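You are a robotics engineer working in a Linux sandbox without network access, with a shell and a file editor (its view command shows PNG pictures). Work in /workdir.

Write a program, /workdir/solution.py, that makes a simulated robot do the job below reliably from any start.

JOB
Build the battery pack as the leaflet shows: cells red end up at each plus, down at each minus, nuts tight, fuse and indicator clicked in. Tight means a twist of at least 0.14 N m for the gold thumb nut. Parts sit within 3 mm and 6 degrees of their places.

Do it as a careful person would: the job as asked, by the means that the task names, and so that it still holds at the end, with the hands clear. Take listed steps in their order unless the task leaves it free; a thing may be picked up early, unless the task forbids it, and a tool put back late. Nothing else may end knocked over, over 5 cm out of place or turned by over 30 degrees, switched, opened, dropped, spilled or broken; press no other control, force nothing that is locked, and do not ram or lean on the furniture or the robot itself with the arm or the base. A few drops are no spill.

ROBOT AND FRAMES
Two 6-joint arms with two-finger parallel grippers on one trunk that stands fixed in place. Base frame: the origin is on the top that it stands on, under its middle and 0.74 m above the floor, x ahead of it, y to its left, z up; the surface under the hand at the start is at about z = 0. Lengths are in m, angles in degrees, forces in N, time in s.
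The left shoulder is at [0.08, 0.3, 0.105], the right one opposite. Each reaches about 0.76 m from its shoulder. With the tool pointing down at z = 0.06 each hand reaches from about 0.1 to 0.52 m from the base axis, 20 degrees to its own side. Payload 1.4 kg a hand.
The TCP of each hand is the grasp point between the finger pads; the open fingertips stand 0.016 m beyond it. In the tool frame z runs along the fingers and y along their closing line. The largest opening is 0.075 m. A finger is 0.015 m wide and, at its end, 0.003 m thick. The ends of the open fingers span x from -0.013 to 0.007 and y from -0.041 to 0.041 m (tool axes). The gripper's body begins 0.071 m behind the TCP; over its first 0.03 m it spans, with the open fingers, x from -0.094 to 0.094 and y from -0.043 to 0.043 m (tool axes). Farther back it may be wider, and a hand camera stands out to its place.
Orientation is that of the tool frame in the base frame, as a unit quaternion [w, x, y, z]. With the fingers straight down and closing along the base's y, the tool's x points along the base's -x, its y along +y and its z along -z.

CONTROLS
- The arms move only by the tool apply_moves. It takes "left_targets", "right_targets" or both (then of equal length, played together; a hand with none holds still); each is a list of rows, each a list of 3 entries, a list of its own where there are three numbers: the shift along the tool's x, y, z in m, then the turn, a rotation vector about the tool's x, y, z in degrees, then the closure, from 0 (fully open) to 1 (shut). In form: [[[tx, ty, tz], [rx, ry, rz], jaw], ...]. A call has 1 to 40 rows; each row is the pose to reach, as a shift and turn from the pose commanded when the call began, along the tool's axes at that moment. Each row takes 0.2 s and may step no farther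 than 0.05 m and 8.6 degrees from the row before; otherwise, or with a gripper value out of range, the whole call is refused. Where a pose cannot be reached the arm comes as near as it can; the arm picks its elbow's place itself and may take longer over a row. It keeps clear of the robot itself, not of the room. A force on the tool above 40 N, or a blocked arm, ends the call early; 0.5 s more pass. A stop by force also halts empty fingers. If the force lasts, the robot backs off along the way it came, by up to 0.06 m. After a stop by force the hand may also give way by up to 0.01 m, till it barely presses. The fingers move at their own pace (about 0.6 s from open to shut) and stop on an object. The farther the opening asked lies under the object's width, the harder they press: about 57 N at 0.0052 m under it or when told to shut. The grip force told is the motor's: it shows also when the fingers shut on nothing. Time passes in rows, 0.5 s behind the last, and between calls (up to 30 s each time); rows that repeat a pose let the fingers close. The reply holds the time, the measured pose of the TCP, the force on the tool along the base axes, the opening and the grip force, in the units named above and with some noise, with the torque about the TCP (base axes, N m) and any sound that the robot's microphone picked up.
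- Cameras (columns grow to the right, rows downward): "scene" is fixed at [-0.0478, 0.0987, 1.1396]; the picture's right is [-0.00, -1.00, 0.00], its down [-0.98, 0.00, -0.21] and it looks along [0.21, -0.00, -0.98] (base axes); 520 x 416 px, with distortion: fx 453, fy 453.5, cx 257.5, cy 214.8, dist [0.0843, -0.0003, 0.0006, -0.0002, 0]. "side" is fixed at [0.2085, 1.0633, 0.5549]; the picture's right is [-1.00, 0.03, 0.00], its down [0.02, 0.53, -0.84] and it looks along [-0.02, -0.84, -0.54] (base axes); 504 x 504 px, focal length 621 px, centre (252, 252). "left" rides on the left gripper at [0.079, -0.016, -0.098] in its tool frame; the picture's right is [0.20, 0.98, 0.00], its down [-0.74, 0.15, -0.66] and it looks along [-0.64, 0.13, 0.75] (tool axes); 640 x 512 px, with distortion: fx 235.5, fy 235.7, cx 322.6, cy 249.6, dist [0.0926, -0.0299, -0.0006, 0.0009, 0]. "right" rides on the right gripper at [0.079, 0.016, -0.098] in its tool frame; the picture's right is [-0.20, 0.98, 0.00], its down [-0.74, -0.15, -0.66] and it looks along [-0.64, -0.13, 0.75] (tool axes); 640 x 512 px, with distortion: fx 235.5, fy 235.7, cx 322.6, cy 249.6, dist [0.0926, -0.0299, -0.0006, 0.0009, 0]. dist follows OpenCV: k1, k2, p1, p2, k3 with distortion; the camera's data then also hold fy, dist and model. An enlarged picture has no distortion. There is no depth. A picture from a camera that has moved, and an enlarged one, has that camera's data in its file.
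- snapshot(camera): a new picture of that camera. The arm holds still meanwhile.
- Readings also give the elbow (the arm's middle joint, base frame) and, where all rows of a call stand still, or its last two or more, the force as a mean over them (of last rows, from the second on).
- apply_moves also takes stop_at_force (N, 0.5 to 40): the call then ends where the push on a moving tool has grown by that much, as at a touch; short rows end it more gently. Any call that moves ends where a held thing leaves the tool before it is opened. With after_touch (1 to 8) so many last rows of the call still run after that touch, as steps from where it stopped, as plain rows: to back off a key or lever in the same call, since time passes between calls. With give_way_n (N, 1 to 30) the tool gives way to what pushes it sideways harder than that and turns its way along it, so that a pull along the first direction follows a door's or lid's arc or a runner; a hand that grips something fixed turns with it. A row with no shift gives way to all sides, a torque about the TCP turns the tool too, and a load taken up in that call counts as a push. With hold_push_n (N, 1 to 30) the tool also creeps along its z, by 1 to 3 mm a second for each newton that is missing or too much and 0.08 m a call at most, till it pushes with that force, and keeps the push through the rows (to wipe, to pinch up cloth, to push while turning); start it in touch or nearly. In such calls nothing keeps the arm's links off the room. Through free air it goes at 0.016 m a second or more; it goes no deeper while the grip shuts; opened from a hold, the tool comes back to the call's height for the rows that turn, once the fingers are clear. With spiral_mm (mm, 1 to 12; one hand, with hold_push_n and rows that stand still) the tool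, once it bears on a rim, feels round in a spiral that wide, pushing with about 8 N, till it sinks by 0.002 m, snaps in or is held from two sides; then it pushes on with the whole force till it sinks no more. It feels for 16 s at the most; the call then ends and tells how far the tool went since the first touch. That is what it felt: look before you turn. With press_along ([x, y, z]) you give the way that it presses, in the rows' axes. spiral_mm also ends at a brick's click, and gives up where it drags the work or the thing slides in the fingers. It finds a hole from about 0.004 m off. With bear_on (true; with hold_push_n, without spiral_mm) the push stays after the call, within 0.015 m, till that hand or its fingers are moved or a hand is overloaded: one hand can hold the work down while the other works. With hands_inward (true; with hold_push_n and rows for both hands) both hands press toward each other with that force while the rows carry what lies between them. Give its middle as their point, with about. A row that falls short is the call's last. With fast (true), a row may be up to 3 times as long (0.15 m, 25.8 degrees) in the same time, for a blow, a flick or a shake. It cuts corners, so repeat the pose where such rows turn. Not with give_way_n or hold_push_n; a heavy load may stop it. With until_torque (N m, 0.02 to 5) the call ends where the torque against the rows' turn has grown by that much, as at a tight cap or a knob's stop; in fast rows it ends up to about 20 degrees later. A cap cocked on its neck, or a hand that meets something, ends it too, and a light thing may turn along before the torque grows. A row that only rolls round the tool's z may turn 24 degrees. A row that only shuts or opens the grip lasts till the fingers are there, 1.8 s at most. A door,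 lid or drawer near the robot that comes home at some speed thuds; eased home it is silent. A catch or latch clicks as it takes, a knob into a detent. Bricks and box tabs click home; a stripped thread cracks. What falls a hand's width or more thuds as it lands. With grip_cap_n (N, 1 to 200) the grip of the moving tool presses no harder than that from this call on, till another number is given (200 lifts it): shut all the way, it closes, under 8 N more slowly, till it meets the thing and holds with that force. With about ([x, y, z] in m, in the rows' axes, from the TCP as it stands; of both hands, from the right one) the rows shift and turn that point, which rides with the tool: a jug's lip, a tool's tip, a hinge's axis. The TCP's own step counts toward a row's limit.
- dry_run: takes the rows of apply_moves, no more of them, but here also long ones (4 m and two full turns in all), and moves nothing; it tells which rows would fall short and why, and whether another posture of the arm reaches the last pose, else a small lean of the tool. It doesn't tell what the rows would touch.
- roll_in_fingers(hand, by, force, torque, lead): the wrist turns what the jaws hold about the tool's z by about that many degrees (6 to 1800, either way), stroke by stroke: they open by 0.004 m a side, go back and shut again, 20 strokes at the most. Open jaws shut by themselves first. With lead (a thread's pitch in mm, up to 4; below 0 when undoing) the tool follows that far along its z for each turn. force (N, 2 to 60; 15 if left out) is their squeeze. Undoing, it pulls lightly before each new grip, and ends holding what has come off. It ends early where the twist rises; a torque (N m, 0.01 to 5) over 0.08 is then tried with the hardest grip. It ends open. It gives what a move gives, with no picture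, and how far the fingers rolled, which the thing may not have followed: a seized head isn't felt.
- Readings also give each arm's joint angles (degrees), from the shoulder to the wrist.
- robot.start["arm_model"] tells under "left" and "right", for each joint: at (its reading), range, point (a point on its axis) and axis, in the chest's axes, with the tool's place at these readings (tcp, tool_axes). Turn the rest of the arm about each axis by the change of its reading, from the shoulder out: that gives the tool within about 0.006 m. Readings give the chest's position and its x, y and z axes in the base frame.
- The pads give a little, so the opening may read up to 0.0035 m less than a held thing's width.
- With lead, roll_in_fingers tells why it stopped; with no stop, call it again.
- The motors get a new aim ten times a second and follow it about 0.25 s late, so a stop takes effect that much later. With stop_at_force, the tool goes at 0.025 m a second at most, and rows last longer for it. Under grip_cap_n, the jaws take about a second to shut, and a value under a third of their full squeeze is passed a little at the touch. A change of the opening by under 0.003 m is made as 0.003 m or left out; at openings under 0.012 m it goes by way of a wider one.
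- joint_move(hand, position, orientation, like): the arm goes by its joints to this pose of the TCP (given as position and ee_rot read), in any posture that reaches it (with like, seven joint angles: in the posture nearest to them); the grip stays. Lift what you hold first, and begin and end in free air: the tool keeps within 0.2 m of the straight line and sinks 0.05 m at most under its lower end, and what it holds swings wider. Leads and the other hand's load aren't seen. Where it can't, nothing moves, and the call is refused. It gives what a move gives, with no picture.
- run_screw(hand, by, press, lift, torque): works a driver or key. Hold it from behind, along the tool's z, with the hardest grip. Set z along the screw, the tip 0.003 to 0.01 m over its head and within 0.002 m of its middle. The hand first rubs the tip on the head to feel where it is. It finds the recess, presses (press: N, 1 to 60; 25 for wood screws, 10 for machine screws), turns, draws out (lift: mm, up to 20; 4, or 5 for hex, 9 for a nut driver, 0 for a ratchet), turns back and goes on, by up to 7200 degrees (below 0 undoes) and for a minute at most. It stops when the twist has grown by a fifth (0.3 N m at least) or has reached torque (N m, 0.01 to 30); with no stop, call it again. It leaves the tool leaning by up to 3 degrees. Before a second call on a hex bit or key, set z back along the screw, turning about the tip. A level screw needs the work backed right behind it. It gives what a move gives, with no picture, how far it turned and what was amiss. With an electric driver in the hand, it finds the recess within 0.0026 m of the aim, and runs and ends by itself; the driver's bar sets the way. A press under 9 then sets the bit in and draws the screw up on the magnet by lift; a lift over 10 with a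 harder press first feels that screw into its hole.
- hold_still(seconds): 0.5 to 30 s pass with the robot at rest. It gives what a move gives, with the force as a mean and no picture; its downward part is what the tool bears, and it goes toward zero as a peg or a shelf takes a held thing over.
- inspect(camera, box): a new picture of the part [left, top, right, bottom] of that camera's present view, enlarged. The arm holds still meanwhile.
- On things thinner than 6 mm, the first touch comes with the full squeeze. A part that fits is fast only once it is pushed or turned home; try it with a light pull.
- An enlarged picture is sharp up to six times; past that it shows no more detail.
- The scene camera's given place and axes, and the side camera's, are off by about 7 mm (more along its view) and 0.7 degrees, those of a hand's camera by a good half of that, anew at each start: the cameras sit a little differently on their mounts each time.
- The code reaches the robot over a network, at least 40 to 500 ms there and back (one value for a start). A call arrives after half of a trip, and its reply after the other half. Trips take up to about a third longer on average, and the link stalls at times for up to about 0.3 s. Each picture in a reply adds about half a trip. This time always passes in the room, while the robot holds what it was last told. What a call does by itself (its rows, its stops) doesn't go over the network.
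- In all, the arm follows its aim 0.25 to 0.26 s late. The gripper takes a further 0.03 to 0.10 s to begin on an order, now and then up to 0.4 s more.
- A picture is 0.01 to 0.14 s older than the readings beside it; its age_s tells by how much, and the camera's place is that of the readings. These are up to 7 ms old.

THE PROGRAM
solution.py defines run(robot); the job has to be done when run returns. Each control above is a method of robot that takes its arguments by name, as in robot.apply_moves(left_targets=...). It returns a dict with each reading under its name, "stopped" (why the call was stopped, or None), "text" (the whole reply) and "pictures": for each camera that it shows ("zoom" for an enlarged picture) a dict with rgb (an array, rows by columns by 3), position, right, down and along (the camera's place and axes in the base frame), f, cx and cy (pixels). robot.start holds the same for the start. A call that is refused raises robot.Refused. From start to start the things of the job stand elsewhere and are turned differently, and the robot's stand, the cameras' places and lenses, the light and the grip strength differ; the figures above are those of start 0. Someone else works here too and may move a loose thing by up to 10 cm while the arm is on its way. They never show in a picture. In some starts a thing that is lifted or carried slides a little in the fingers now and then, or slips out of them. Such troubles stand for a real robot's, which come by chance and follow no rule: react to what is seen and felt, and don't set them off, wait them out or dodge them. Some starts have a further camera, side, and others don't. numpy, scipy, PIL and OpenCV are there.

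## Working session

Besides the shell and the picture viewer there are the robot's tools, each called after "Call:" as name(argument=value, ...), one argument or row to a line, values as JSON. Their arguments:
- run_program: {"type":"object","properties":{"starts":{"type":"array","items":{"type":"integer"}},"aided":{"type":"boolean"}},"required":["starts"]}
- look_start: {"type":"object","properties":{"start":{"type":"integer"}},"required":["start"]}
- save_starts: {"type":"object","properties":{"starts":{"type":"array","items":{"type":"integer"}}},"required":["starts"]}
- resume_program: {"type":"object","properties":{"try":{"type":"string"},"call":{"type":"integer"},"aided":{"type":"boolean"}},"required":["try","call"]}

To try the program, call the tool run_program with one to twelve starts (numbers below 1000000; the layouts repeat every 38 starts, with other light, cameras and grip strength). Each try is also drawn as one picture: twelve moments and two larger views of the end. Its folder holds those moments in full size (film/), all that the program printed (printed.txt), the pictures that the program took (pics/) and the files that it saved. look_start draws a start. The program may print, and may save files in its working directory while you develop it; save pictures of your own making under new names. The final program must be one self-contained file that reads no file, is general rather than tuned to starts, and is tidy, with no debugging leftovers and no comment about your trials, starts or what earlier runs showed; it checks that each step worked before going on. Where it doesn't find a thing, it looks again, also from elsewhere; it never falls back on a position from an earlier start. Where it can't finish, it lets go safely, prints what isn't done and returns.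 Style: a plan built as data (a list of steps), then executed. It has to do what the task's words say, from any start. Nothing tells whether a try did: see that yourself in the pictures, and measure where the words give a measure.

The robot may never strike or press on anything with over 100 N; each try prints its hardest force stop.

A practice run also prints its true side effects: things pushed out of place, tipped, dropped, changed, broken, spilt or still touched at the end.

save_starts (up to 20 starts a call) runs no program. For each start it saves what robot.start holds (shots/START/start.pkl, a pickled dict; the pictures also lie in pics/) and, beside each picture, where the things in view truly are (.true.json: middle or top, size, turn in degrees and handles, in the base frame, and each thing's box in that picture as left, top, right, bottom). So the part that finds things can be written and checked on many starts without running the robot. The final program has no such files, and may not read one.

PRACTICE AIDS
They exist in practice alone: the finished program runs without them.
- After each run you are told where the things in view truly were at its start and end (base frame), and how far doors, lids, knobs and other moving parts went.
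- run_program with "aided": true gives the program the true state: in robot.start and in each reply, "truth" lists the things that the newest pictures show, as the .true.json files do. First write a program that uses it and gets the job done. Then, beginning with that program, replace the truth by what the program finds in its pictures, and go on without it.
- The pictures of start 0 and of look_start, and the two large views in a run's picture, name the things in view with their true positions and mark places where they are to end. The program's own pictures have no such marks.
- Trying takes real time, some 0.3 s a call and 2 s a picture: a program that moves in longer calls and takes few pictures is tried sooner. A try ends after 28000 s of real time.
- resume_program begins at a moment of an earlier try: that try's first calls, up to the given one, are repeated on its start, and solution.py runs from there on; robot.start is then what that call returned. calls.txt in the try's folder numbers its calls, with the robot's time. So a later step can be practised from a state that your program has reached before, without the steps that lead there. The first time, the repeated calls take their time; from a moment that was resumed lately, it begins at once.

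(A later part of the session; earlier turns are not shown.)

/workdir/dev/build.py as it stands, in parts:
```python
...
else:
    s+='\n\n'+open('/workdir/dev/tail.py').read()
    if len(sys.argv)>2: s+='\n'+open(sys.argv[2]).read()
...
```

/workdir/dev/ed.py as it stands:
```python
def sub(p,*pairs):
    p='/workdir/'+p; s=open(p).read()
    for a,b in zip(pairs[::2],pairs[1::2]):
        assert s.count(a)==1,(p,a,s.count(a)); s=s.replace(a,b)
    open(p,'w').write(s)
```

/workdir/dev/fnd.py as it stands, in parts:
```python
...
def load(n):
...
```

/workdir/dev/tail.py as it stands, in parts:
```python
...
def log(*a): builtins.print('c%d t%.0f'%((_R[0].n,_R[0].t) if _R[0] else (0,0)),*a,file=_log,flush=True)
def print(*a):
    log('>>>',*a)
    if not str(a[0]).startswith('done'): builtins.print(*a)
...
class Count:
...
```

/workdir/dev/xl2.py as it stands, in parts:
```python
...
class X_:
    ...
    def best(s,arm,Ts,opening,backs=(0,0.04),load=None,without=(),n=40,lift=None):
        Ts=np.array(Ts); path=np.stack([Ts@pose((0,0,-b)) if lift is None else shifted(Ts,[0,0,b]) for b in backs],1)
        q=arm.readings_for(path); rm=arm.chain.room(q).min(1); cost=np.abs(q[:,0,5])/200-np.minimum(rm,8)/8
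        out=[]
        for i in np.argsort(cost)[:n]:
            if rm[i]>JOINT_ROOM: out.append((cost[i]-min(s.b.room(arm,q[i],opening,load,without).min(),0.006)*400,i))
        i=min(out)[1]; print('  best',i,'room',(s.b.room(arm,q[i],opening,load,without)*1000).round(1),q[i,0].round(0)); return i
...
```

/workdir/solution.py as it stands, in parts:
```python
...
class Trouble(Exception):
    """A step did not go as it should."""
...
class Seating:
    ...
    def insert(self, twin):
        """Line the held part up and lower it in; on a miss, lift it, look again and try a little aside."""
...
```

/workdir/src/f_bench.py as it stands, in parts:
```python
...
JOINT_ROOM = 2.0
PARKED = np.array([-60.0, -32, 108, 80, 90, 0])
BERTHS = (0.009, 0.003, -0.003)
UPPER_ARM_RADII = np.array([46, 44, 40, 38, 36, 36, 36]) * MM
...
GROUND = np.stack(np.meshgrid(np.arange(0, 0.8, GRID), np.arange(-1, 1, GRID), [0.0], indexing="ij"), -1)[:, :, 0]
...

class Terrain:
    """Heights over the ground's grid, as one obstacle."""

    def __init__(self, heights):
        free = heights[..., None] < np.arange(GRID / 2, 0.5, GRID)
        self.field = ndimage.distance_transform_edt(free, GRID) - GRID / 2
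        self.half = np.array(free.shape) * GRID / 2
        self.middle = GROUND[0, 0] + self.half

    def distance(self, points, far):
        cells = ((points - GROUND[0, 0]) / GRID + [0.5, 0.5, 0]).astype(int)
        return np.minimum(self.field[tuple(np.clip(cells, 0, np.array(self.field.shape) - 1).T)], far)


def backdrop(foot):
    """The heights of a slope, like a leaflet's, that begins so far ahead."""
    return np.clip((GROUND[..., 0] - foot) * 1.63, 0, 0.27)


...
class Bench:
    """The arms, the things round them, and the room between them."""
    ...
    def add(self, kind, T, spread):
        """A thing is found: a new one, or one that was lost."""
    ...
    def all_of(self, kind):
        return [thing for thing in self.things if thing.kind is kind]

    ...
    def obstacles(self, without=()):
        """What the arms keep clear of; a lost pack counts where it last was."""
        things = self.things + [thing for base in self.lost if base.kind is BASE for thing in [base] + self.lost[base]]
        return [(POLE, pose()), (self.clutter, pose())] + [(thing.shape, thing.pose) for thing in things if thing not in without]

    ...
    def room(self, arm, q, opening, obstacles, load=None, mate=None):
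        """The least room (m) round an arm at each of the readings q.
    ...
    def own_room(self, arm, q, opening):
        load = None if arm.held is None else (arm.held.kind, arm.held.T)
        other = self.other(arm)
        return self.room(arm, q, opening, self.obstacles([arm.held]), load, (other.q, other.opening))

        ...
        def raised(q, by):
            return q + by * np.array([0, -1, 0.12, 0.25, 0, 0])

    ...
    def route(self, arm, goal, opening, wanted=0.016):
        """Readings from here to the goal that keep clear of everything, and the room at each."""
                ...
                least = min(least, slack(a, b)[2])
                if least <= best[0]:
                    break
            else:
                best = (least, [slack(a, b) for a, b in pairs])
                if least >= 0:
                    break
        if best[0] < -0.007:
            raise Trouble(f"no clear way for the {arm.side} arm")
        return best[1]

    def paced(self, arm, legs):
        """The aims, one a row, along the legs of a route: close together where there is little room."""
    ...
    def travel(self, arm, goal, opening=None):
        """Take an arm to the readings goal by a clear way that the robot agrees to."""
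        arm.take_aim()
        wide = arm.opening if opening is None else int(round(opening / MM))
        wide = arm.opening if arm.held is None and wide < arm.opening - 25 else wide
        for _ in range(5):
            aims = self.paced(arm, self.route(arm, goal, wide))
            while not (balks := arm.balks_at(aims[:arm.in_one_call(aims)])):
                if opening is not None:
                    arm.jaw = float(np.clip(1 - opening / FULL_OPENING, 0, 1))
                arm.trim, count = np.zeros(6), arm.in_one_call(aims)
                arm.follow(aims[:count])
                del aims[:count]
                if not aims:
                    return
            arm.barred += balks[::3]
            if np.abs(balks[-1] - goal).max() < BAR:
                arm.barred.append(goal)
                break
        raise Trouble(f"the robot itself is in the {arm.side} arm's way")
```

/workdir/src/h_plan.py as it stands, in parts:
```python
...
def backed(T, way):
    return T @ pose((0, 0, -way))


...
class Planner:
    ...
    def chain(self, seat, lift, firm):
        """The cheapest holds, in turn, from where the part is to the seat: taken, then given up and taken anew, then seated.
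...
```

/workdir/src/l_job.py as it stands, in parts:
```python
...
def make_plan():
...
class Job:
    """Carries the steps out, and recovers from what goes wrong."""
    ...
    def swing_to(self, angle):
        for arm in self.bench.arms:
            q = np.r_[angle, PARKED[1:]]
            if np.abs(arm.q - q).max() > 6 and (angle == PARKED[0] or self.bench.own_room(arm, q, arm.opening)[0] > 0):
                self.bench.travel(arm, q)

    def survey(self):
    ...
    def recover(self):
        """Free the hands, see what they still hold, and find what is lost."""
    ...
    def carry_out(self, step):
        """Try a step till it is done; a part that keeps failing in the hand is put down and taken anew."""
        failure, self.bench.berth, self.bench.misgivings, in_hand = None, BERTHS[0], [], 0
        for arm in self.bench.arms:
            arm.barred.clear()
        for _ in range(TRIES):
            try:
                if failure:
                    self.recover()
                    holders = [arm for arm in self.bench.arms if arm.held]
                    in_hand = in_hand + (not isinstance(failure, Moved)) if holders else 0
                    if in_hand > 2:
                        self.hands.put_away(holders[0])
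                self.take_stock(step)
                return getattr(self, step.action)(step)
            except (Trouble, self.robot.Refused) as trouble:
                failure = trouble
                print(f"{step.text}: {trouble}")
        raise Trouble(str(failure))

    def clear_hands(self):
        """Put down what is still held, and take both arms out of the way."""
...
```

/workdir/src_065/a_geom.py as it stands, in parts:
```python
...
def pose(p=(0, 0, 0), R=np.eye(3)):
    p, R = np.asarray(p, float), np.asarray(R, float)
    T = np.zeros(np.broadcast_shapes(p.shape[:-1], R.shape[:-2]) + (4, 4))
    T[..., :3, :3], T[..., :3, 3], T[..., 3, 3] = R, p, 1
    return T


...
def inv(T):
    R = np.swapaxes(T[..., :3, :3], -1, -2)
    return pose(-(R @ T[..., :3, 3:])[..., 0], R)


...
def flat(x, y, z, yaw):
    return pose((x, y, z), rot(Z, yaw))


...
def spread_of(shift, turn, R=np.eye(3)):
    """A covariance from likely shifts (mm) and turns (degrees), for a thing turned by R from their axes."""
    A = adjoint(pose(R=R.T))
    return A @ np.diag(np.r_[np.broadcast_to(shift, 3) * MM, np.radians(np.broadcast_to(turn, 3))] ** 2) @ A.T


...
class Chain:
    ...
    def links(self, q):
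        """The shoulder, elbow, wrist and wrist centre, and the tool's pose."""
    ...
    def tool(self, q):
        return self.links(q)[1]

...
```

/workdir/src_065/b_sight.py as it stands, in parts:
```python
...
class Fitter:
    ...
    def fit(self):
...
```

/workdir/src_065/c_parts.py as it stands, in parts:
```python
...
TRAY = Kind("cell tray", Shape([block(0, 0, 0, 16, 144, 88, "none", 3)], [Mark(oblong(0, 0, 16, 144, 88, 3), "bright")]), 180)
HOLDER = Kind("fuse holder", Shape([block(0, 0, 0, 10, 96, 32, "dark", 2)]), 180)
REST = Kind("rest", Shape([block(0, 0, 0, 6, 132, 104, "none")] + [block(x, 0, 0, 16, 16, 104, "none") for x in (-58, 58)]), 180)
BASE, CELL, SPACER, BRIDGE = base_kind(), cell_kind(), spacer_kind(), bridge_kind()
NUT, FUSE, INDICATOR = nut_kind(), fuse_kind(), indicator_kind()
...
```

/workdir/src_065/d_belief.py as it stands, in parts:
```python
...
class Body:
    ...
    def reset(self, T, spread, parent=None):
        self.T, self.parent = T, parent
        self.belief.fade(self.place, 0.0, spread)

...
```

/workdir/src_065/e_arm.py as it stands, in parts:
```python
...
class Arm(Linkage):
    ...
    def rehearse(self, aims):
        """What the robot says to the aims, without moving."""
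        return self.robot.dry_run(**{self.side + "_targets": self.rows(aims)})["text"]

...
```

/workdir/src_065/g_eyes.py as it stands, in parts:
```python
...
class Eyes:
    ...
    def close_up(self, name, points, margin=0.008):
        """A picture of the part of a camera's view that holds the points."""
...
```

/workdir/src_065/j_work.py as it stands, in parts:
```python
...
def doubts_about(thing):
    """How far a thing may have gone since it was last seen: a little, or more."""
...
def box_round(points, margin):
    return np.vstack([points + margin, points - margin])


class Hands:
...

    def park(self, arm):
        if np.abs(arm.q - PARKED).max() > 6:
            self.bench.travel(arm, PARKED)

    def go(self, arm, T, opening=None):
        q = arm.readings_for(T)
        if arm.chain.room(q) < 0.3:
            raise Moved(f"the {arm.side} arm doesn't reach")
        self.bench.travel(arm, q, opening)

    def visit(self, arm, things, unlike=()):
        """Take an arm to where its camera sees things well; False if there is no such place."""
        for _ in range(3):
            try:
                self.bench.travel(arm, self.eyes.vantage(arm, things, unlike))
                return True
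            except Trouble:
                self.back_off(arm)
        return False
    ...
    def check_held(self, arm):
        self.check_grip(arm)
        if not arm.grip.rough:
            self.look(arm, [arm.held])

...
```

```bash
cd /workdir && cp solution.py solution_065_clean.py && ls runs/065_start257 && wc -l runs/065_start257/calls.txt && tail -150 runs/065_start257/calls.txt | cut -c1-260 | head -90
```

```text
calls.txt
film
film.png
pics
printed.txt
solution.py
1319 runs/065_start257/calls.txt
1170 1546.3 s apply_moves
1171 1546.6 s inspect
1172 1549.0 s apply_moves
1173 1549.3 s inspect
1174 1551.3 s apply_moves
1175 1551.6 s inspect
1176 1553.8 s apply_moves
1177 1554.1 s inspect
1178 1555.8 s apply_moves
1179 1556.1 s inspect
1180 1558.1 s apply_moves
1181 1558.3 s inspect
1182 1560.2 s apply_moves
1183 1560.4 s inspect
1184 1562.2 s apply_moves
1185 1562.5 s inspect
1186 1564.3 s apply_moves
1187 1564.6 s inspect
1188 1566.4 s apply_moves
1189 1566.7 s inspect
1190 1568.4 s apply_moves
1191 1568.7 s inspect
1192 1570.4 s apply_moves
1193 1571.4 s apply_moves
1194 1571.7 s inspect
1195 1573.5 s apply_moves
1196 1574.5 s apply_moves
1197 1576.3 s apply_moves
1198 1576.8 s inspect
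1199 1579.6 s apply_moves
1200 1580.4 s dry_run
1201 1582.8 s apply_moves
1202 1583.1 s inspect
1203 1587.4 s dry_run
1204 1590.4 s apply_moves
1205 1590.7 s inspect
1206 1592.0 s apply_moves
1207 1593.0 s apply_moves
1208 1593.3 s inspect
1209 1595.1 s apply_moves
1210 1597.7 s apply_moves
1211 1598.8 s apply_moves
1212 1600.2 s dry_run
1213 1601.8 s apply_moves
1214 1603.4 s apply_moves
1215 1604.3 s apply_moves
1216 1605.3 s apply_moves
1217 1607.1 s apply_moves
1218 1608.3 s apply_moves
1219 1610.5 s apply_moves
1220 1611.7 s hold_still
1221 1612.9 s apply_moves
1222 1614.2 s hold_still
1223 1615.4 s apply_moves
1224 1616.2 s dry_run
1225 1618.9 s apply_moves
1226 1619.2 s inspect
1227 1628.5 s dry_run
1228 1630.7 s apply_moves
1229 1631.0 s inspect
1230 1632.3 s apply_moves
1231 1633.3 s apply_moves
1232 1634.3 s apply_moves
1233 1634.6 s inspect
1234 1636.5 s apply_moves
1235 1637.5 s apply_moves
1236 1638.7 s apply_moves
1237 1640.7 s apply_moves
1238 1640.9 s inspect
1239 1643.5 s dry_run
1240 1647.9 s apply_moves
1241 1648.2 s inspect
1242 1649.3 s dry_run
1243 1653.9 s apply_moves
1244 1654.1 s dry_run
1245 1656.3 s apply_moves
1246 1656.5 s inspect
1247 1658.1 s apply_moves
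1248 1659.1 s apply_moves
1249 1660.2 s apply_moves
1250 1660.5 s inspect
1251 1662.3 s apply_moves
1252 1663.2 s apply_moves
1253 1664.4 s apply_moves
1254 1665.6 s apply_moves
1255 1666.7 s apply_moves
1256 1668.5 s apply_moves
1257 1668.8 s inspect
1258 1669.9 s dry_run
1259 1671.2 s hold_still
```

View /workdir/runs/065_start257/film.png

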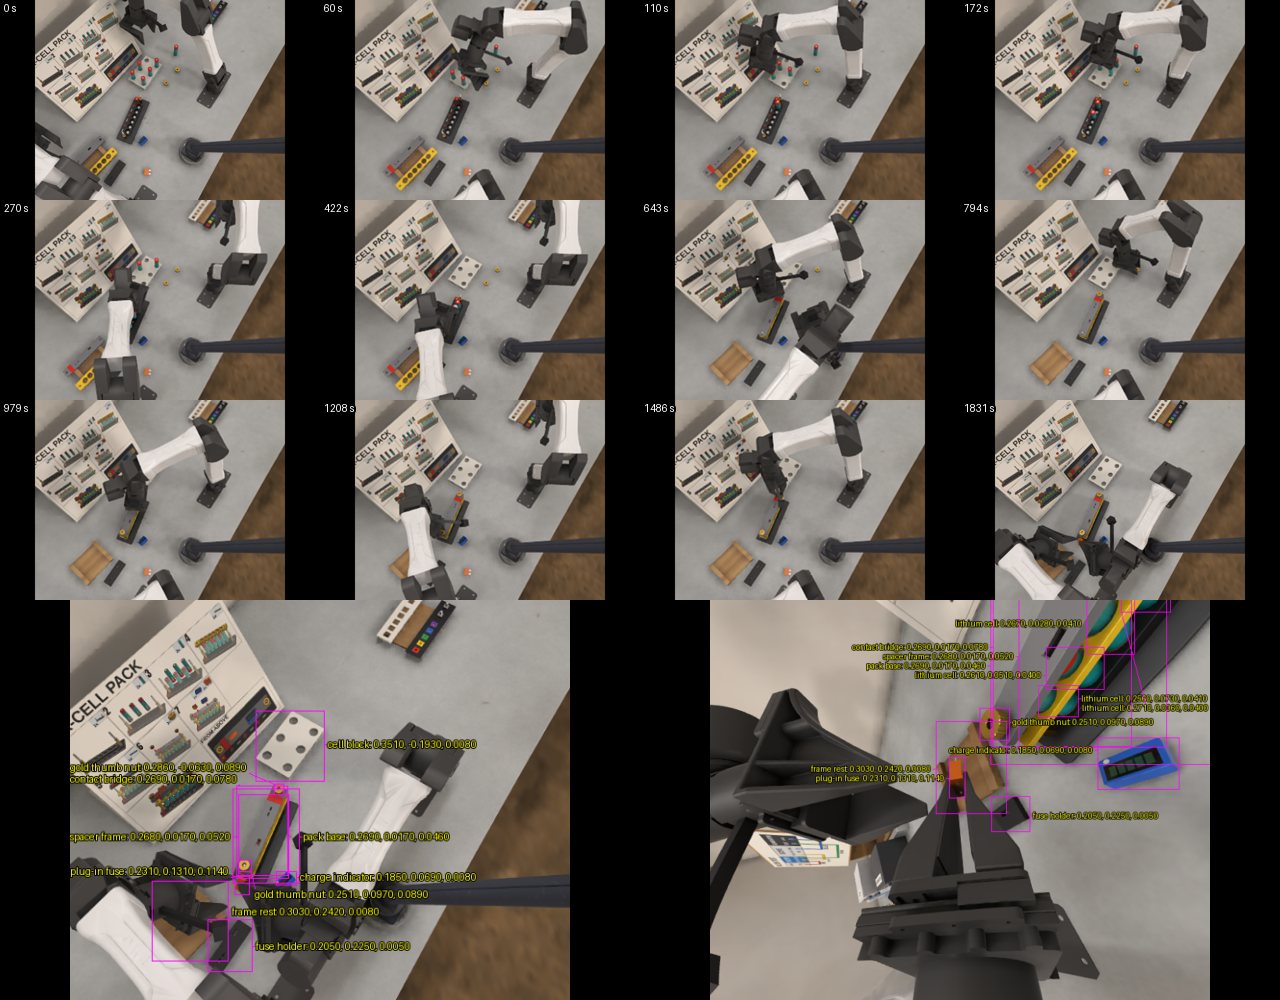

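```bash
cd /workdir && cat /tmp/x.py; tail -62 runs/065_start257/calls.txt | cut -c1-100 | tr '\n' ';'; cat dev/tail.py | head -120
```

```text
def run(robot):
    robot=_R[0]=Count(robot); job=load('/workdir/runs/058_start195/s11_1222.pkl',robot); robot.n=1246
    for arm in job.bench.arms:
        arm.read(robot.start); arm.aim,arm.aim_known=arm.chain.tool(arm.q),False
        arm.jaw=float(np.clip(1-arm.width/FULL_OPENING,0,1))
    job.bench.lose(job.bench.all_of(FUSE)[0])
    try:
        job.recover()
        for step in make_plan()[11:]: job.carry_out(step); log('>>> done',step.text)
        job.clear_hands()
    except SystemExit: pass
    except Exception: log(traceback.format_exc()); raise
1258 1669.9 s dry_run;1259 1671.2 s hold_still;1260 1672.3 s apply_moves;1261 1673.6 s hold_still;1262 1675.1 s dry_run;1263 1676.4 s hold_still;1264 1677.4 s apply_moves;1265 1678.7 s hold_still;1266 1680.1 s dry_run;1267 1681.3 s hold_still;1268 1682.3 s apply_moves;1269 1683.7 s hold_still;1270 1689.8 s dry_run;1271 1691.1 s hold_still;1272 1692.0 s apply_moves;1273 1693.3 s hold_still;1274 1695.9 s dry_run;1275 1697.1 s hold_still;1276 1698.1 s apply_moves;1277 1699.4 s hold_still;1278 1708.0 s dry_run;1279 1709.3 s hold_still;1280 1710.3 s apply_moves;1281 1711.5 s hold_still;1282 1719.4 s dry_run;1283 1720.7 s hold_still;1284 1721.7 s apply_moves;1285 1723.0 s hold_still;1286 1731.1 s dry_run;1287 1732.3 s hold_still;1288 1733.3 s apply_moves;1289 1734.6 s hold_still;1290 1739.7 s dry_run;1291 1741.0 s hold_still;1292 1742.0 s apply_moves;1293 1743.3 s hold_still;1294 1749.9 s dry_run;1295 1751.2 s hold_still;1296 1752.2 s apply_moves;1297 1753.4 s hold_still;1298 1760.8 s dry_run;1299 1762.0 s hold_still;1300 1763.1 s apply_moves;1301 1764.4 s hold_still;1302 1771.3 s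 dry_run;1303 1772.6 s hold_still;1304 1773.6 s apply_moves;1305 1774.8 s hold_still;1306 1784.3 s dry_run;1307 1785.6 s hold_still;1308 1786.5 s apply_moves;1309 1787.9 s hold_still;1310 1796.9 s dry_run;1311 1798.2 s hold_still;1312 1799.1 s apply_moves;1313 1800.4 s hold_still;1314 1809.6 s dry_run;1315 1810.9 s hold_still;1316 1811.9 s apply_moves;1317 1813.1 s hold_still;1318 1822.9 s dry_run;1319 1830.6 s dry_run;# ---- development logging (not part of the final program)
import pickle,time,sys,traceback,builtins
np.set_printoptions(precision=2,suppress=True,linewidth=200)
_log=open('log.txt','w'); _R=[None]; _T0=time.time()
def log(*a): builtins.print('c%d t%.0f'%((_R[0].n,_R[0].t) if _R[0] else (0,0)),*a,file=_log,flush=True)
def print(*a):
    log('>>>',*a)
    if not str(a[0]).startswith('done'): builtins.print(*a)
KINDS=[BASE,CELL,SPACER,BRIDGE,NUT,FUSE,INDICATOR,LEAFLET,TRAY,HOLDER,REST]
class Count:
    def __init__(s,robot,n=0): s._r=robot; s.n=n; s.start=robot.start; s.Refused=robot.Refused; s.t=0
    def __getattr__(s,k):
        f=getattr(s._r,k)
        def g(**a):
            r=f(**a); s.n+=1; s.t=r.get('t',s.t)
            odd={} if k=='dry_run' else {k:v for k,v in r.items() if not k.startswith(('left_','right_','chest','t','pictures','left joints','right joints','stopped','zoom')) and 'times; it' not in k and 'so far' not in k}
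            if odd or r.get('stopped'): log('   !!',k,odd,r.get('stopped'))
            return r
        return g
def save(obj,robot,path):
    class P(pickle.Pickler):
        def persistent_id(_,o):
            if o is robot: return 'robot'
            for i,k in enumerate(KINDS):
                if o is k: return ('k',i)
                if o is k.shape: return ('s',i)
            if isinstance(o,type) and globals().get(o.__name__) is o: return ('c',o.__name__)
    P(open(path,'wb')).dump((obj,robot.n))
def load(path,robot):
    class P(pickle.Unpickler):
        def persistent_load(_,p): return robot if p=='robot' else globals()[p[1]] if p[0]=='c' else KINDS[p[1]] if p[0]=='k' else KINDS[p[1]].shape
    obj,robot.n=P(open(path,'rb')).load(); return obj
def _draw(view,shape,T,others,im,col=(0,255,0)):
    if im is None: im=np.ascontiguousarray(view.rgb[:,:,::-1])
    p=outlines(view,shape,T,others,spacing=6)[0]
    if len(p):
      for u,v in view.pixels(carry(T,p)): cv2.circle(im,(int(round(u*8)),int(round(v*8))),6,col,-1,cv2.LINE_AA,3)
    return im
_look=Hands.look
_quiet=False
def look(s,arm,things,points=None,*more,**kw):
    if _quiet: return _look(s,arm,things,points,*more,**kw)
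    e=s.eyes; side=arm.side; m=e.measure; out=[]; st={}
    def measure(v,th,d):
        before=inv(e.cameras[side].pose)@th.pose; f=m(v,th,d); now=inv(e.cameras[side].pose)@th.pose; st['v']=v; st[th]=f
        c=th.shape.middle; dd=(carry(now,c)-carry(before,c))*1000
        if th in things[:2] or th is things[-1] or f.count>=25 and (th.kind is BRIDGE or f.score<.6): out.append('%s %.2f/%d d%.1f a%.1f'%(th.kind.name[:3],f.score,f.count,np.linalg.norm(dd),gap(now,before)[1]))
        return f
    e.measure=measure
    try: r=_look(s,arm,things,points,*more,**kw)
    finally: del e.measure
    im=None; n=s.bench.robot.n
    for th in things: im=_draw(st['v'],th.shape,inv(e.cameras[side].pose)@th.pose,e.hiders_for(side,[th]),im)
    cv2.imwrite('v%04d.jpg'%n,im); log('    look',side[0],'; '.join(out))
    return r
Hands.look=look
_efit=Eyes.fit
def efit(s,view,thing,extra,riders=()):
    fit=_efit(s,view,thing,extra,riders); frame=s.relation(view,thing)
    if riders and fit.score<.65: log('      pack %.2f/%d off %.1f'%(fit.score,fit.count,gap(frame.T,fit.T)[0]*1000))
    if fit.count>=25 and fit.score<0.6 and not riders:
        v=copy.copy(view); v.smooth=None; v.rgb=cv2.imencode('.png',view.rgb)[1]; v.arms=v.spots=None
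        hid=[([x.corners for x in sh.solids],T,g) for sh,T,g in s.hiders_for(view.name,[thing])]
        pickle.dump((v.__dict__,thing.kind.name,frame.T,s.belief.spread(frame)+extra,hid,fit.score),open('m%04d_%s.pkl'%(s.robot.n,thing.kind.name[:3]),'wb'))
    return fit
Eyes.fit=efit
def _name(h):
    T=h.grip.T; return '%s%s%+d@%d'%(h.arm.side[0].upper(),'f'*int(h.grip.width<.01),round(math.degrees(math.atan2(-T[0,2]-T[1,2],-T[2,2]))),(T@[0,0,.012,1])[0 if h.grip.width==.03 else 2]*1000)
_chain=Planner.chain
def chain(s,*a):
    t=time.time(); c=_chain(s,*a); log('  plan',s.kind.name,s.thing.pose[:3,3]*1000,_name(c[0])+''.join(('~' if g.in_air else '_')+_name(t) for g,t in zip(c[1:-1:2],c[2::2])),'rough'*c[0].grip.rough,'%.1f %.0fs'%(getattr(s,'total',0),time.time()-t)); return c
Planner.chain=chain
Seating.note=lambda s,tag,h,x: log('   ',tag,'%.1f %.2f'%(h*1000,x*1000),'F',s.arm.force)
Screwing.note=lambda s,a,tw: log('    stroke %d h %.2f'%(a,s.height()*1000),np.array(tw),s.arm.side[0],'yaw %.1f'%math.degrees(math.atan2(s.nut.parent.pose[1,0],s.nut.parent.pose[0,0])),s.tight,'push',s.push,'tilt %.0f'%angle(s.grasp[:3,2],-Z),'dz %.1f %.1f'%(getattr(s,'dz',0),(s.arm.pose-s.tool(s.first,0))[2,3]*1000))
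_cb=Screwing.come_level
def cb(s,at,rise,w):
    if rise==0.004: s.dz=(s.arm.pose-s.tool(at,0))[2,3]*1000
    _cb(s,at,rise,w)
Screwing.come_level=cb
_lap=Screwing.look_at_pack
def lap(s):
    global _quiet
    _quiet=True
    try: _lap(s)
    finally: _quiet=False
Screwing.look_at_pack=lap
def _fnote(s,kind,clue,found):
    if found: log('  find',kind.name,clue[0],found[0].view.name,' '.join('%.2f@%.2f,%.2f'%(x.merit,*(x.view.pose@x.fit.T)[:2,3]) for x in found[:4]))
Finder.note=_fnote
_search=Finder.search
def search(s,views):
    new=_search(s,views); v=views[-1]; v.pose=s.eyes.cameras[v.name].pose; im=np.ascontiguousarray(v.rgb[:,:,::-1])
    for th in s.bench.things: im=_draw(v,th.shape,inv(v.pose)@th.pose,s.hiders(v,th),im)
    cv2.imwrite('f%04d.jpg'%s.bench.robot.n,im); log('  found',[t.kind.name for t in new],'missing',[k.name for k in s.missing()]); return new
Finder.search=search
_balk=Arm.balks_at
def balk(s,aims):
    r=_balk(s,aims)
    if r: log('   !! balk',s.side,len(r),r[0],s.chain.tool(r[0])[:3,3]*1000)
    return r
Arm.balks_at=balk
_cf=Eyes.check_fingers
def cf(s,arm):
    r=_cf(s,arm); log('    fingers',arm.side,r,offset(CAMERA_MOUNTS[arm.side],arm.camera.T)*([1000]*3+[57.3]*3)); return r
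Eyes.check_fingers=cf
_grasp=Hands.grasp
def grasp(s,hold,thing,*a):
    _grasp(s,hold,thing,*a); log('    gripped w %.1f F %.0f'%(hold.arm.width*1000,hold.arm.reply[hold.arm.side+'_grip_force']))
Hands.grasp=grasp
_carry=Job.carry_out
def carry_out(s,step):
    k=[x.text for x in make_plan()].index(step.text); log('STEP',k,step.text,'real %.0f'%(time.time()-_T0))
    if s.mapped: save(s,s.robot,'s%d_%d.pkl'%(k,s.robot.n))
    _carry(s,step)
Job.carry_out=carry_out
_run=run
def run(robot):
    robot=_R[0]=Count(robot)
    try: _run(robot)
    except Exception: log(traceback.format_exc()); raise
```

Call:
save_starts(
  starts=[257],
)

```text
shots/257: start.pkl, pics/000_scene.true.json, pics/000_right.true.json, pics/000_left.true.json, pics/000_side.true.json
```

```bash
cd /workdir && cat > /tmp/x.py <<'EOF'
def run(robot):
    import pickle
    st=pickle.load(open('/workdir/shots/257/start.pkl','rb'))
    r=robot.hold_still(seconds=0.5)
    for k in r:
        if k.startswith(('left','right')): builtins.print(k,r[k])
    class R:
        pass
    rob=R(); rob.start=dict(st); rob.start.update({k:v for k,v in r.items() if k.startswith(('left','right'))}); rob.dry_run=robot.dry_run; rob.Refused=robot.Refused
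    bench=Bench(rob)
    pickle.dump(rob.start,open('stuck.pkl','wb'))
    L,Rr=bench.arms
    builtins.print(L.q,Rr.q,L.chain.limits)
    for arm in bench.arms:
        builtins.print(arm.side, arm.chain.links(arm.q)[0]*1000, arm.chain.tool(arm.q))
    def tell(tag,arm,aims): builtins.print(tag,arm.side,arm.rehearse(aims)[:600])
    tell('stay',L,[L.aim])
    tell('stay',Rr,[Rr.aim])
    tell('back',L,[backed(L.aim,d) for d in (.01,.02,.04,.06)])
    tell('up',L,[raised(L.aim,d) for d in (.01,.02,.04,.06)])
    tell('back',Rr,[backed(Rr.aim,d) for d in (.01,.02,.04,.06)])
    tell('up',Rr,[raised(Rr.aim,d) for d in (.01,.02,.04,.06)])
    q=np.linspace(L.q,PARKED,24)[1:]
    builtins.print(q[[0,5,10,22]])
    tell('park',L,list(L.chain.tool(q)))
    for f in (0.3,0.5,0.7,0.9):
        q=np.linspace(L.q,L.q+f*(PARKED-L.q),12)[1:]
        tell('park %.1f'%f,L,list(L.chain.tool(q)))
EOF
python3 dev/build.py dev /tmp/x.py
```

```text
3197 lines
```

Call:
resume_program(
  try="065_start257",
  call=1257,
)

```text
start 257: the program ran to its end; ended at 1673 s after 12 calls; force stops 0; side effects: pack fuse is still touched; picture: runs/067_start257/film.png
truly, at the start (base frame, m): pack base middle [0.268, 0.016, 0.046], turned 102.0 degrees; lithium cell middle [0.324, -0.141, 0.037], turned -90.0 degrees; lithium cell middle [0.324, -0.193, 0.037], turned -90.0 degrees; lithium cell middle [0.324, -0.245, 0.037], turned -90.0 degrees; lithium cell middle [0.378, -0.141, 0.037], turned -90.0 degrees; lithium cell middle [0.378, -0.193, 0.037], turned -90.0 degrees; lithium cell middle [0.29, -0.351, 0.033], turned -131.0 degrees; spacer frame middle [0.268, 0.247, 0.02], turned -99.0 degrees; contact bridge middle [0.338, 0.237, 0.021], turned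 -99.0 degrees; gold thumb nut middle [0.244, -0.199, 0.007], turned -37.0 degrees; gold thumb nut middle [0.238, -0.282, 0.007], turned -94.0 degrees; plug-in fuse middle [0.103, 0.155, 0.005], turned 118.0 degrees; charge indicator middle [0.185, 0.069, 0.008], turned 79.0 degrees; frame rest middle [0.303, 0.242, 0.008], turned -99.0 degrees; cell block middle [0.351, -0.193, 0.008], turned -90.0 degrees; fuse holder middle [0.205, 0.225, 0.005], turned -90.0 degrees
truly, at the end (base frame, m): pack base middle [0.269, 0.017, 0.046], turned 102.0 degrees; lithium cell middle [0.281, -0.039, 0.04], turned 28.0 degrees; lithium cell middle [0.261, 0.051, 0.04], turned -62.0 degrees; lithium cell middle [0.256, 0.073, 0.041], turned -125.0 degrees; lithium cell middle [0.271, 0.006, 0.04], turned -62.0 degrees; lithium cell middle [0.267, 0.028, 0.041], turned -124.0 degrees; lithium cell middle [0.276, -0.017, 0.04], turned -68.0 degrees; spacer frame middle [0.268, 0.017, 0.052], turned -78.0 degrees; contact bridge middle [0.269, 0.017, 0.078], turned 102.0 degrees; gold thumb nut middle [0.286, -0.063, 0.089], turned 2.0 degrees; gold thumb nut middle [0.251, 0.097, 0.089], turned 111.0 degrees; plug-in fuse middle [0.229, 0.132, 0.113], turned -77.0 degrees; charge indicator middle [0.185, 0.069, 0.008], turned 79.0 degrees; fuse holder middle [0.205, 0.225, 0.005], turned -90.0 degrees; frame rest middle [0.303, 0.242, 0.008], turned -99.0 degrees; cell block middle [0.351, -0.193, 0.008], turned -90.0 degrees
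7.0, -2.6, 0.0, 112.1, 78.5, 49.6, 11.3]
left_elbow [0.0679, 0.2991, 0.369]
right_position [0.2056, 0.1347, 0.1412]
right_ee_rot [-0.322, 0.794, -0.331, 0.394]
right_force [-0.4, -0.2, -0.6]
right_mean force [-0.35, 0.34, -0.21]
right_torque [-0.02, -0.01, 0.01]
right_gripper_width 0.0088
right_grip_force 55.8
right_joint angles [92.0, 30.0, 0.0, 88.3, 36.9, 148.0, -56.7]
right_elbow [0.055, -0.1482, 0.3339]
[  6.98  -2.55 112.17  78.48  49.57  11.21] [ 91.99  30.12  88.15  37.03 147.99 -56.58] [[-148.    173.  ]
 [ -88.    118.  ]
 [  26.77  175.  ]
 [ -88.     88.  ]
 [   2.    178.  ]
 [-118.    118.  ]]
left [[ 79.95 297.47 105.2 ]
 [ 68.31 298.9  369.  ]
 [317.39 268.42 343.27]
 [307.04 269.69 270.02]] [[-0.96 -0.19 -0.19  0.23]
 [-0.03  0.78 -0.63  0.16]
 [ 0.26 -0.6  -0.75  0.16]
 [ 0.    0.    0.    1.  ]]
right [[  59.41 -280.11  105.2 ]
 [  54.8  -147.65  333.62]
 [  46.32   96.39  270.4 ]
 [  45.24  127.28  203.16]] [[ 0.47 -0.27  0.84  0.21]
 [-0.78 -0.57  0.25  0.13]
 [ 0.41 -0.77 -0.48  0.14]
 [ 0.    0.    0.    1.  ]]
stay left every row is in reach
stay right every row is in reach
back left left hand would fall short: row 3, 4 (row 3: joint 4 at its end (1 is at the shoulder); short by 0.007 m and 0.0 degrees; no clear posture reaches the last pose from here; it does with the tool turned by [3.0, -12.0, 9.0] degrees about the base axes)
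up left left hand would fall short: row 4 (row 4: joint 4 at its end (1 is at the shoulder); short by 0.019 m and 0.0 degrees; no clear posture reaches the last pose from here; it does with the tool turned by [12.0, -8.0, 4.0] degrees about the base axes)
back right every row is in reach
up right every row is in reach
[[  4.06  -3.83 111.99  78.55  51.33  10.72]
 [-10.5  -10.23 111.08  78.88  60.12   8.28]
 [-25.06 -16.63 110.18  79.21  68.91   5.85]
 [-60.   -32.   108.    80.    90.     0.  ]]
park left left hand would fall short: row 21, 22, 23 (row 21: the arm would meet the other arm; short by 0.011 m and 3.0 degrees; no clear posture reaches the last pose from here; it does with the tool turned by [7.0, 12.0, 6.0] degrees about the base axes)
park 0.3 left every row is in reach
park 0.5 left every row is in reach
park 0.7 left every row is in reach
park 0.9 left left hand would fall short: row 11 (row 11: the arm would meet the other arm; short by 0.008 m and 2.0 degrees; no clear posture reaches the last pose from here; it does with the tool turned by [-14.0, -2.0, -5.0] degrees about the base axes)
```

```bash
cd /workdir && cat > /tmp/e.py <<'EOF'
import sys
sys.path.insert(0, '/workdir/dev')
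from ed import sub
sub('src/f_bench.py',
"""PARKED = np.array([-60.0, -32, 108, 80, 90, 0])
""",
"""PARKED, WAITING = np.array([[-60.0, -32, 108, 80, 90, 0], [-45, -5, 85, 75, 90, 0]])
""",
"""class Terrain:
""",
'''class Blocked(Trouble):
    """An arm has no way to where it should go."""


class Terrain:
''',
"""            raise Trouble(f"no clear way for""", """            raise Blocked(f"no clear way for""",
"""        raise Trouble(f"the robot itself is in""", """        raise Blocked(f"the robot itself is in""")
sub('src/j_work.py',
"""    def park(self, arm):
        if np.abs(arm.q - PARKED).max() > 6:
            self.bench.travel(arm, PARKED)
""",
'''    def park(self, arm):
        """Take an arm out of the way; while the other one reaches across to its place, it waits farther out."""
        try:
            if np.abs(arm.q - PARKED).max() > 6:
                self.bench.travel(arm, PARKED)
        except Blocked:
            if self.bench.own_room(arm, WAITING, arm.opening)[0] < 0.005:
                raise
            self.bench.travel(arm, WAITING)

    def park_both(self):
        """Park the arms in the order in which they let each other go."""
        left, right = self.bench.arms
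        with contextlib.suppress(Blocked):
            self.park(left)
        self.park(right)
        self.park(left)
''')
sub('src/l_job.py',
"""        for arm in self.bench.arms:
            q = np.r_[angle, PARKED[1:]]
            if np.abs(arm.q - q).max() > 6 and (angle == PARKED[0] or self.bench.own_room(arm, q, arm.opening)[0] > 0):
                self.bench.travel(arm, q)
""",
"""        if angle == PARKED[0]:
            return self.hands.park_both()
        for arm in self.bench.arms:
            q = np.r_[angle, PARKED[1:]]
            if self.bench.own_room(arm, q, arm.opening)[0] > 0:
                self.bench.travel(arm, q)
""",
'''        """Try a step till it is done; a part that keeps failing in the hand is put down and taken anew."""
        failure, self.bench.berth, self.bench.misgivings, in_hand = None, BERTHS[0], [], 0
''',
'''        """Try a step till it is done.

        A part that keeps failing in the hand is put down and taken anew; arms that stay blocked start again from their places."""
        failure, self.bench.berth, self.bench.misgivings, in_hand, blocked = None, BERTHS[0], [], 0, 0
''',
"""                    self.recover()
                    holders =""",
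"""                    self.recover()
                    blocked = blocked + 1 if isinstance(failure, Blocked) else 0
                    if blocked % 3 == 2:
                        self.hands.park_both()
                    holders =""",
"""        finally:
            for arm in self.bench.arms:
                self.hands.park(arm)
""",
"""        finally:
            self.hands.park_both()
""")
EOF
python3 /tmp/e.py && python3 dev/build.py clean && OMP_NUM_THREADS=1 python3 dev/lint.py solution.py; ls runs/067_start257; cat > /tmp/t.py <<'EOF'
import pickle,sys
sys.path.insert(0,'/workdir')
from solution import *
np.set_printoptions(precision=3,suppress=True)
class R: pass
rob=R(); rob.start=pickle.load(open('/workdir/runs/067_start257/stuck.pkl','rb'))
b=Bench(rob); L,Rr=b.arms
b.clutter=Terrain(np.maximum(backdrop(0.52),0))
for q in (PARKED,WAITING):
    j,T=L.chain.links(q); print(j,T[:3,3],T[:3,2]); print('room',b.own_room(L,q,L.opening),b.own_room(Rr,q,Rr.opening))
b.clutter=Terrain(np.maximum(backdrop(0.4), 0.1*(GROUND[...,0]>0.05)))
print([b.room(a,q,75,b.obstacles()) for a in b.arms for q in (PARKED,WAITING)])
L.q=WAITING.copy(); print(len(b.paced(L,b.route(L,WAITING,75))))
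EOF
OMP_NUM_THREADS=1 python3 /tmp/t.py
```

```text
3041 lines
undefined []
unused ['run']
methods never used ['click_in', 'screw_on']
attrs never read []
long lines []
calls.txt
film
film.png
log.txt
pics
printed.txt
solution.py
stuck.pkl
[[0.07  0.317 0.105]
 [0.    0.196 0.329]
 [0.112 0.389 0.447]
 [0.127 0.415 0.379]] [0.141 0.439 0.209] [ 0.203  0.352 -0.914]
room [0.008] [0.03]
[[0.074 0.314 0.105]
 [0.058 0.298 0.368]
 [0.221 0.461 0.47 ]
 [0.243 0.483 0.403]] [0.265 0.505 0.234] [ 0.299  0.299 -0.906]
room [0.03] [0.03]
[array([0.03]), array([0.03]), array([0.03]), array([0.03])]
1
```

```bash
cd /workdir && cat > /tmp/setup.py <<'EOF'
def rebuilt(robot):
    robot=_R[0]=Count(robot,1257)
    st=pickle.load(open('/workdir/shots/257/start.pkl','rb'))
    r=robot.hold_still(seconds=0.5)
    robot.start=dict(st); robot.start.update({k:v for k,v in r.items() if k.startswith(('left','right'))})
    job=Job(robot); b=job.bench; plan=make_plan()
    def put(kind,x,y,z,yaw,s=2): 
        T=flat(x,y,z,yaw); t=b.add(kind,T,spread_of((s,s,.5),(.3,.3,1))); t.examined=True; return t
    base=put(BASE,.269,.017,0,102)
    put(TRAY,.351,-.193,0,-90); put(REST,.303,.242,0,-99); put(HOLDER,.205,.225,0,-90)
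    for s in plan[:10]:
        t=b.add(s.kind,pose(),np.eye(6)); t.reset(s.seat,spread_of(.3,.3),b.all_of(s.on)[0]); t.step=s; t.examined=True
    ind=b.add(INDICATOR,flat(.185,.069,0,79)@INDICATOR.rests[0],spread_of(3,4))
    b.clutter=Terrain(backdrop(0.42)); b.bare=(GROUND[...,0]<.4)&(np.abs(GROUND[...,1])<.4)
    job.mapped=job.finder.disturbed=job.oriented=True
    L,Rr=b.arms
    fuse=b.add(FUSE,pose(),np.eye(6)); fuse.examined=True; best=[]
    view=job.eyes.close_up('right',box_round(Rr.pose[None,:3,3],0.03))
    for g in FUSE.grips:
        if g.width<.01:
            fuse.reset(inv(g.T),spread_of(1.5,3),Rr); f=job.eyes.fit(view,fuse,doubts_about(fuse)[1]); best.append((f.score*(f.count>25),len(best),g))
    log([round(x[0],2) for x in best]); g=max(best)[2]
    fuse.reset(inv(g.T),spread_of(1.5,3),Rr); Rr.held,Rr.grip=fuse,copy.copy(g); job.hands.check_held(Rr)
    travel=b.travel
    def logged(arm,goal,opening=None):
        try: travel(arm,goal,opening); log('travel',arm.side,goal,'ok')
        except Trouble as t: log('travel',arm.side,goal,t); raise
    b.travel=logged
    return job,plan
EOF
cat /tmp/setup.py > /tmp/x.py; cat >> /tmp/x.py <<'EOF'
def run(robot):
    global save
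    save=lambda *a: None
    try:
        job,plan=rebuilt(robot)
        L,Rr=job.bench.arms
        job.hands.park(L); job.hands.park(L)
        job.oriented=False
        for step in plan[11:]: job.carry_out(step); log('>>> done',step.text)
        job.clear_hands()
    except Exception: log(traceback.format_exc()); raise
EOF
python3 dev/build.py dev /tmp/x.py
```

```text
3233 lines
```

Call:
resume_program(
  try="065_start257",
  call=1257,
)

```text
start 257: the program ran to its end; ended at 2137 s after 310 calls; force stops 0; side effects: none; picture: runs/068_start257/film.png
truly, at the start (base frame, m): pack base middle [0.268, 0.016, 0.046], turned 102.0 degrees; lithium cell middle [0.324, -0.141, 0.037], turned -90.0 degrees; lithium cell middle [0.324, -0.193, 0.037], turned -90.0 degrees; lithium cell middle [0.324, -0.245, 0.037], turned -90.0 degrees; lithium cell middle [0.378, -0.141, 0.037], turned -90.0 degrees; lithium cell middle [0.378, -0.193, 0.037], turned -90.0 degrees; lithium cell middle [0.29, -0.351, 0.033], turned -131.0 degrees; spacer frame middle [0.268, 0.247, 0.02], turned -99.0 degrees; contact bridge middle [0.338, 0.237, 0.021], turned -99.0 degrees; gold thumb nut middle [0.244, -0.199, 0.007], turned -37.0 degrees; gold thumb nut middle [0.238, -0.282, 0.007], turned -94.0 degrees; plug-in fuse middle [0.103, 0.155, 0.005], turned 118.0 degrees; charge indicator middle [0.185, 0.069, 0.008], turned 79.0 degrees; frame rest middle [0.303, 0.242, 0.008], turned -99.0 degrees; cell block middle [0.351, -0.193, 0.008], turned -90.0 degrees; fuse holder middle [0.205, 0.225, 0.005], turned -90.0 degrees
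truly, at the end (base frame, m): pack base middle [0.269, 0.017, 0.046], turned 102.0 degrees; lithium cell middle [0.281, -0.039, 0.04], turned 28.0 degrees; lithium cell middle [0.261, 0.051, 0.04], turned -62.0 degrees; lithium cell middle [0.256, 0.073, 0.041], turned -125.0 degrees; lithium cell middle [0.271, 0.006, 0.04], turned -62.0 degrees; lithium cell middle [0.266, 0.028, 0.041], turned -124.0 degrees; lithium cell middle [0.276, -0.017, 0.04], turned -67.0 degrees; spacer frame middle [0.268, 0.017, 0.052], turned -78.0 degrees; contact bridge middle [0.269, 0.017, 0.078], turned 102.0 degrees; gold thumb nut middle [0.286, -0.063, 0.089], turned 2.0 degrees; gold thumb nut middle [0.251, 0.097, 0.089], turned 111.0 degrees; plug-in fuse middle [0.277, -0.018, 0.088], turned 102.0 degrees; charge indicator middle [0.263, 0.046, 0.087], turned 102.0 degrees; keypad board middle [0.24, -0.635, 0.027], turned -90.0 degrees; fuse holder middle [0.205, 0.225, 0.005], turned -90.0 degrees; plate rest middle [0.28, -0.635, 0.009], turned -90.0 degrees
fuse clicked in: the base is not where it was
fuse clicked in: the base is not where it was
fuse clicked in: the fingers shut to 0 mm on the fuse
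fuse clicked in: the fuse is not where it was
fuse clicked in: the fingers shut to 0 mm on the fuse
```

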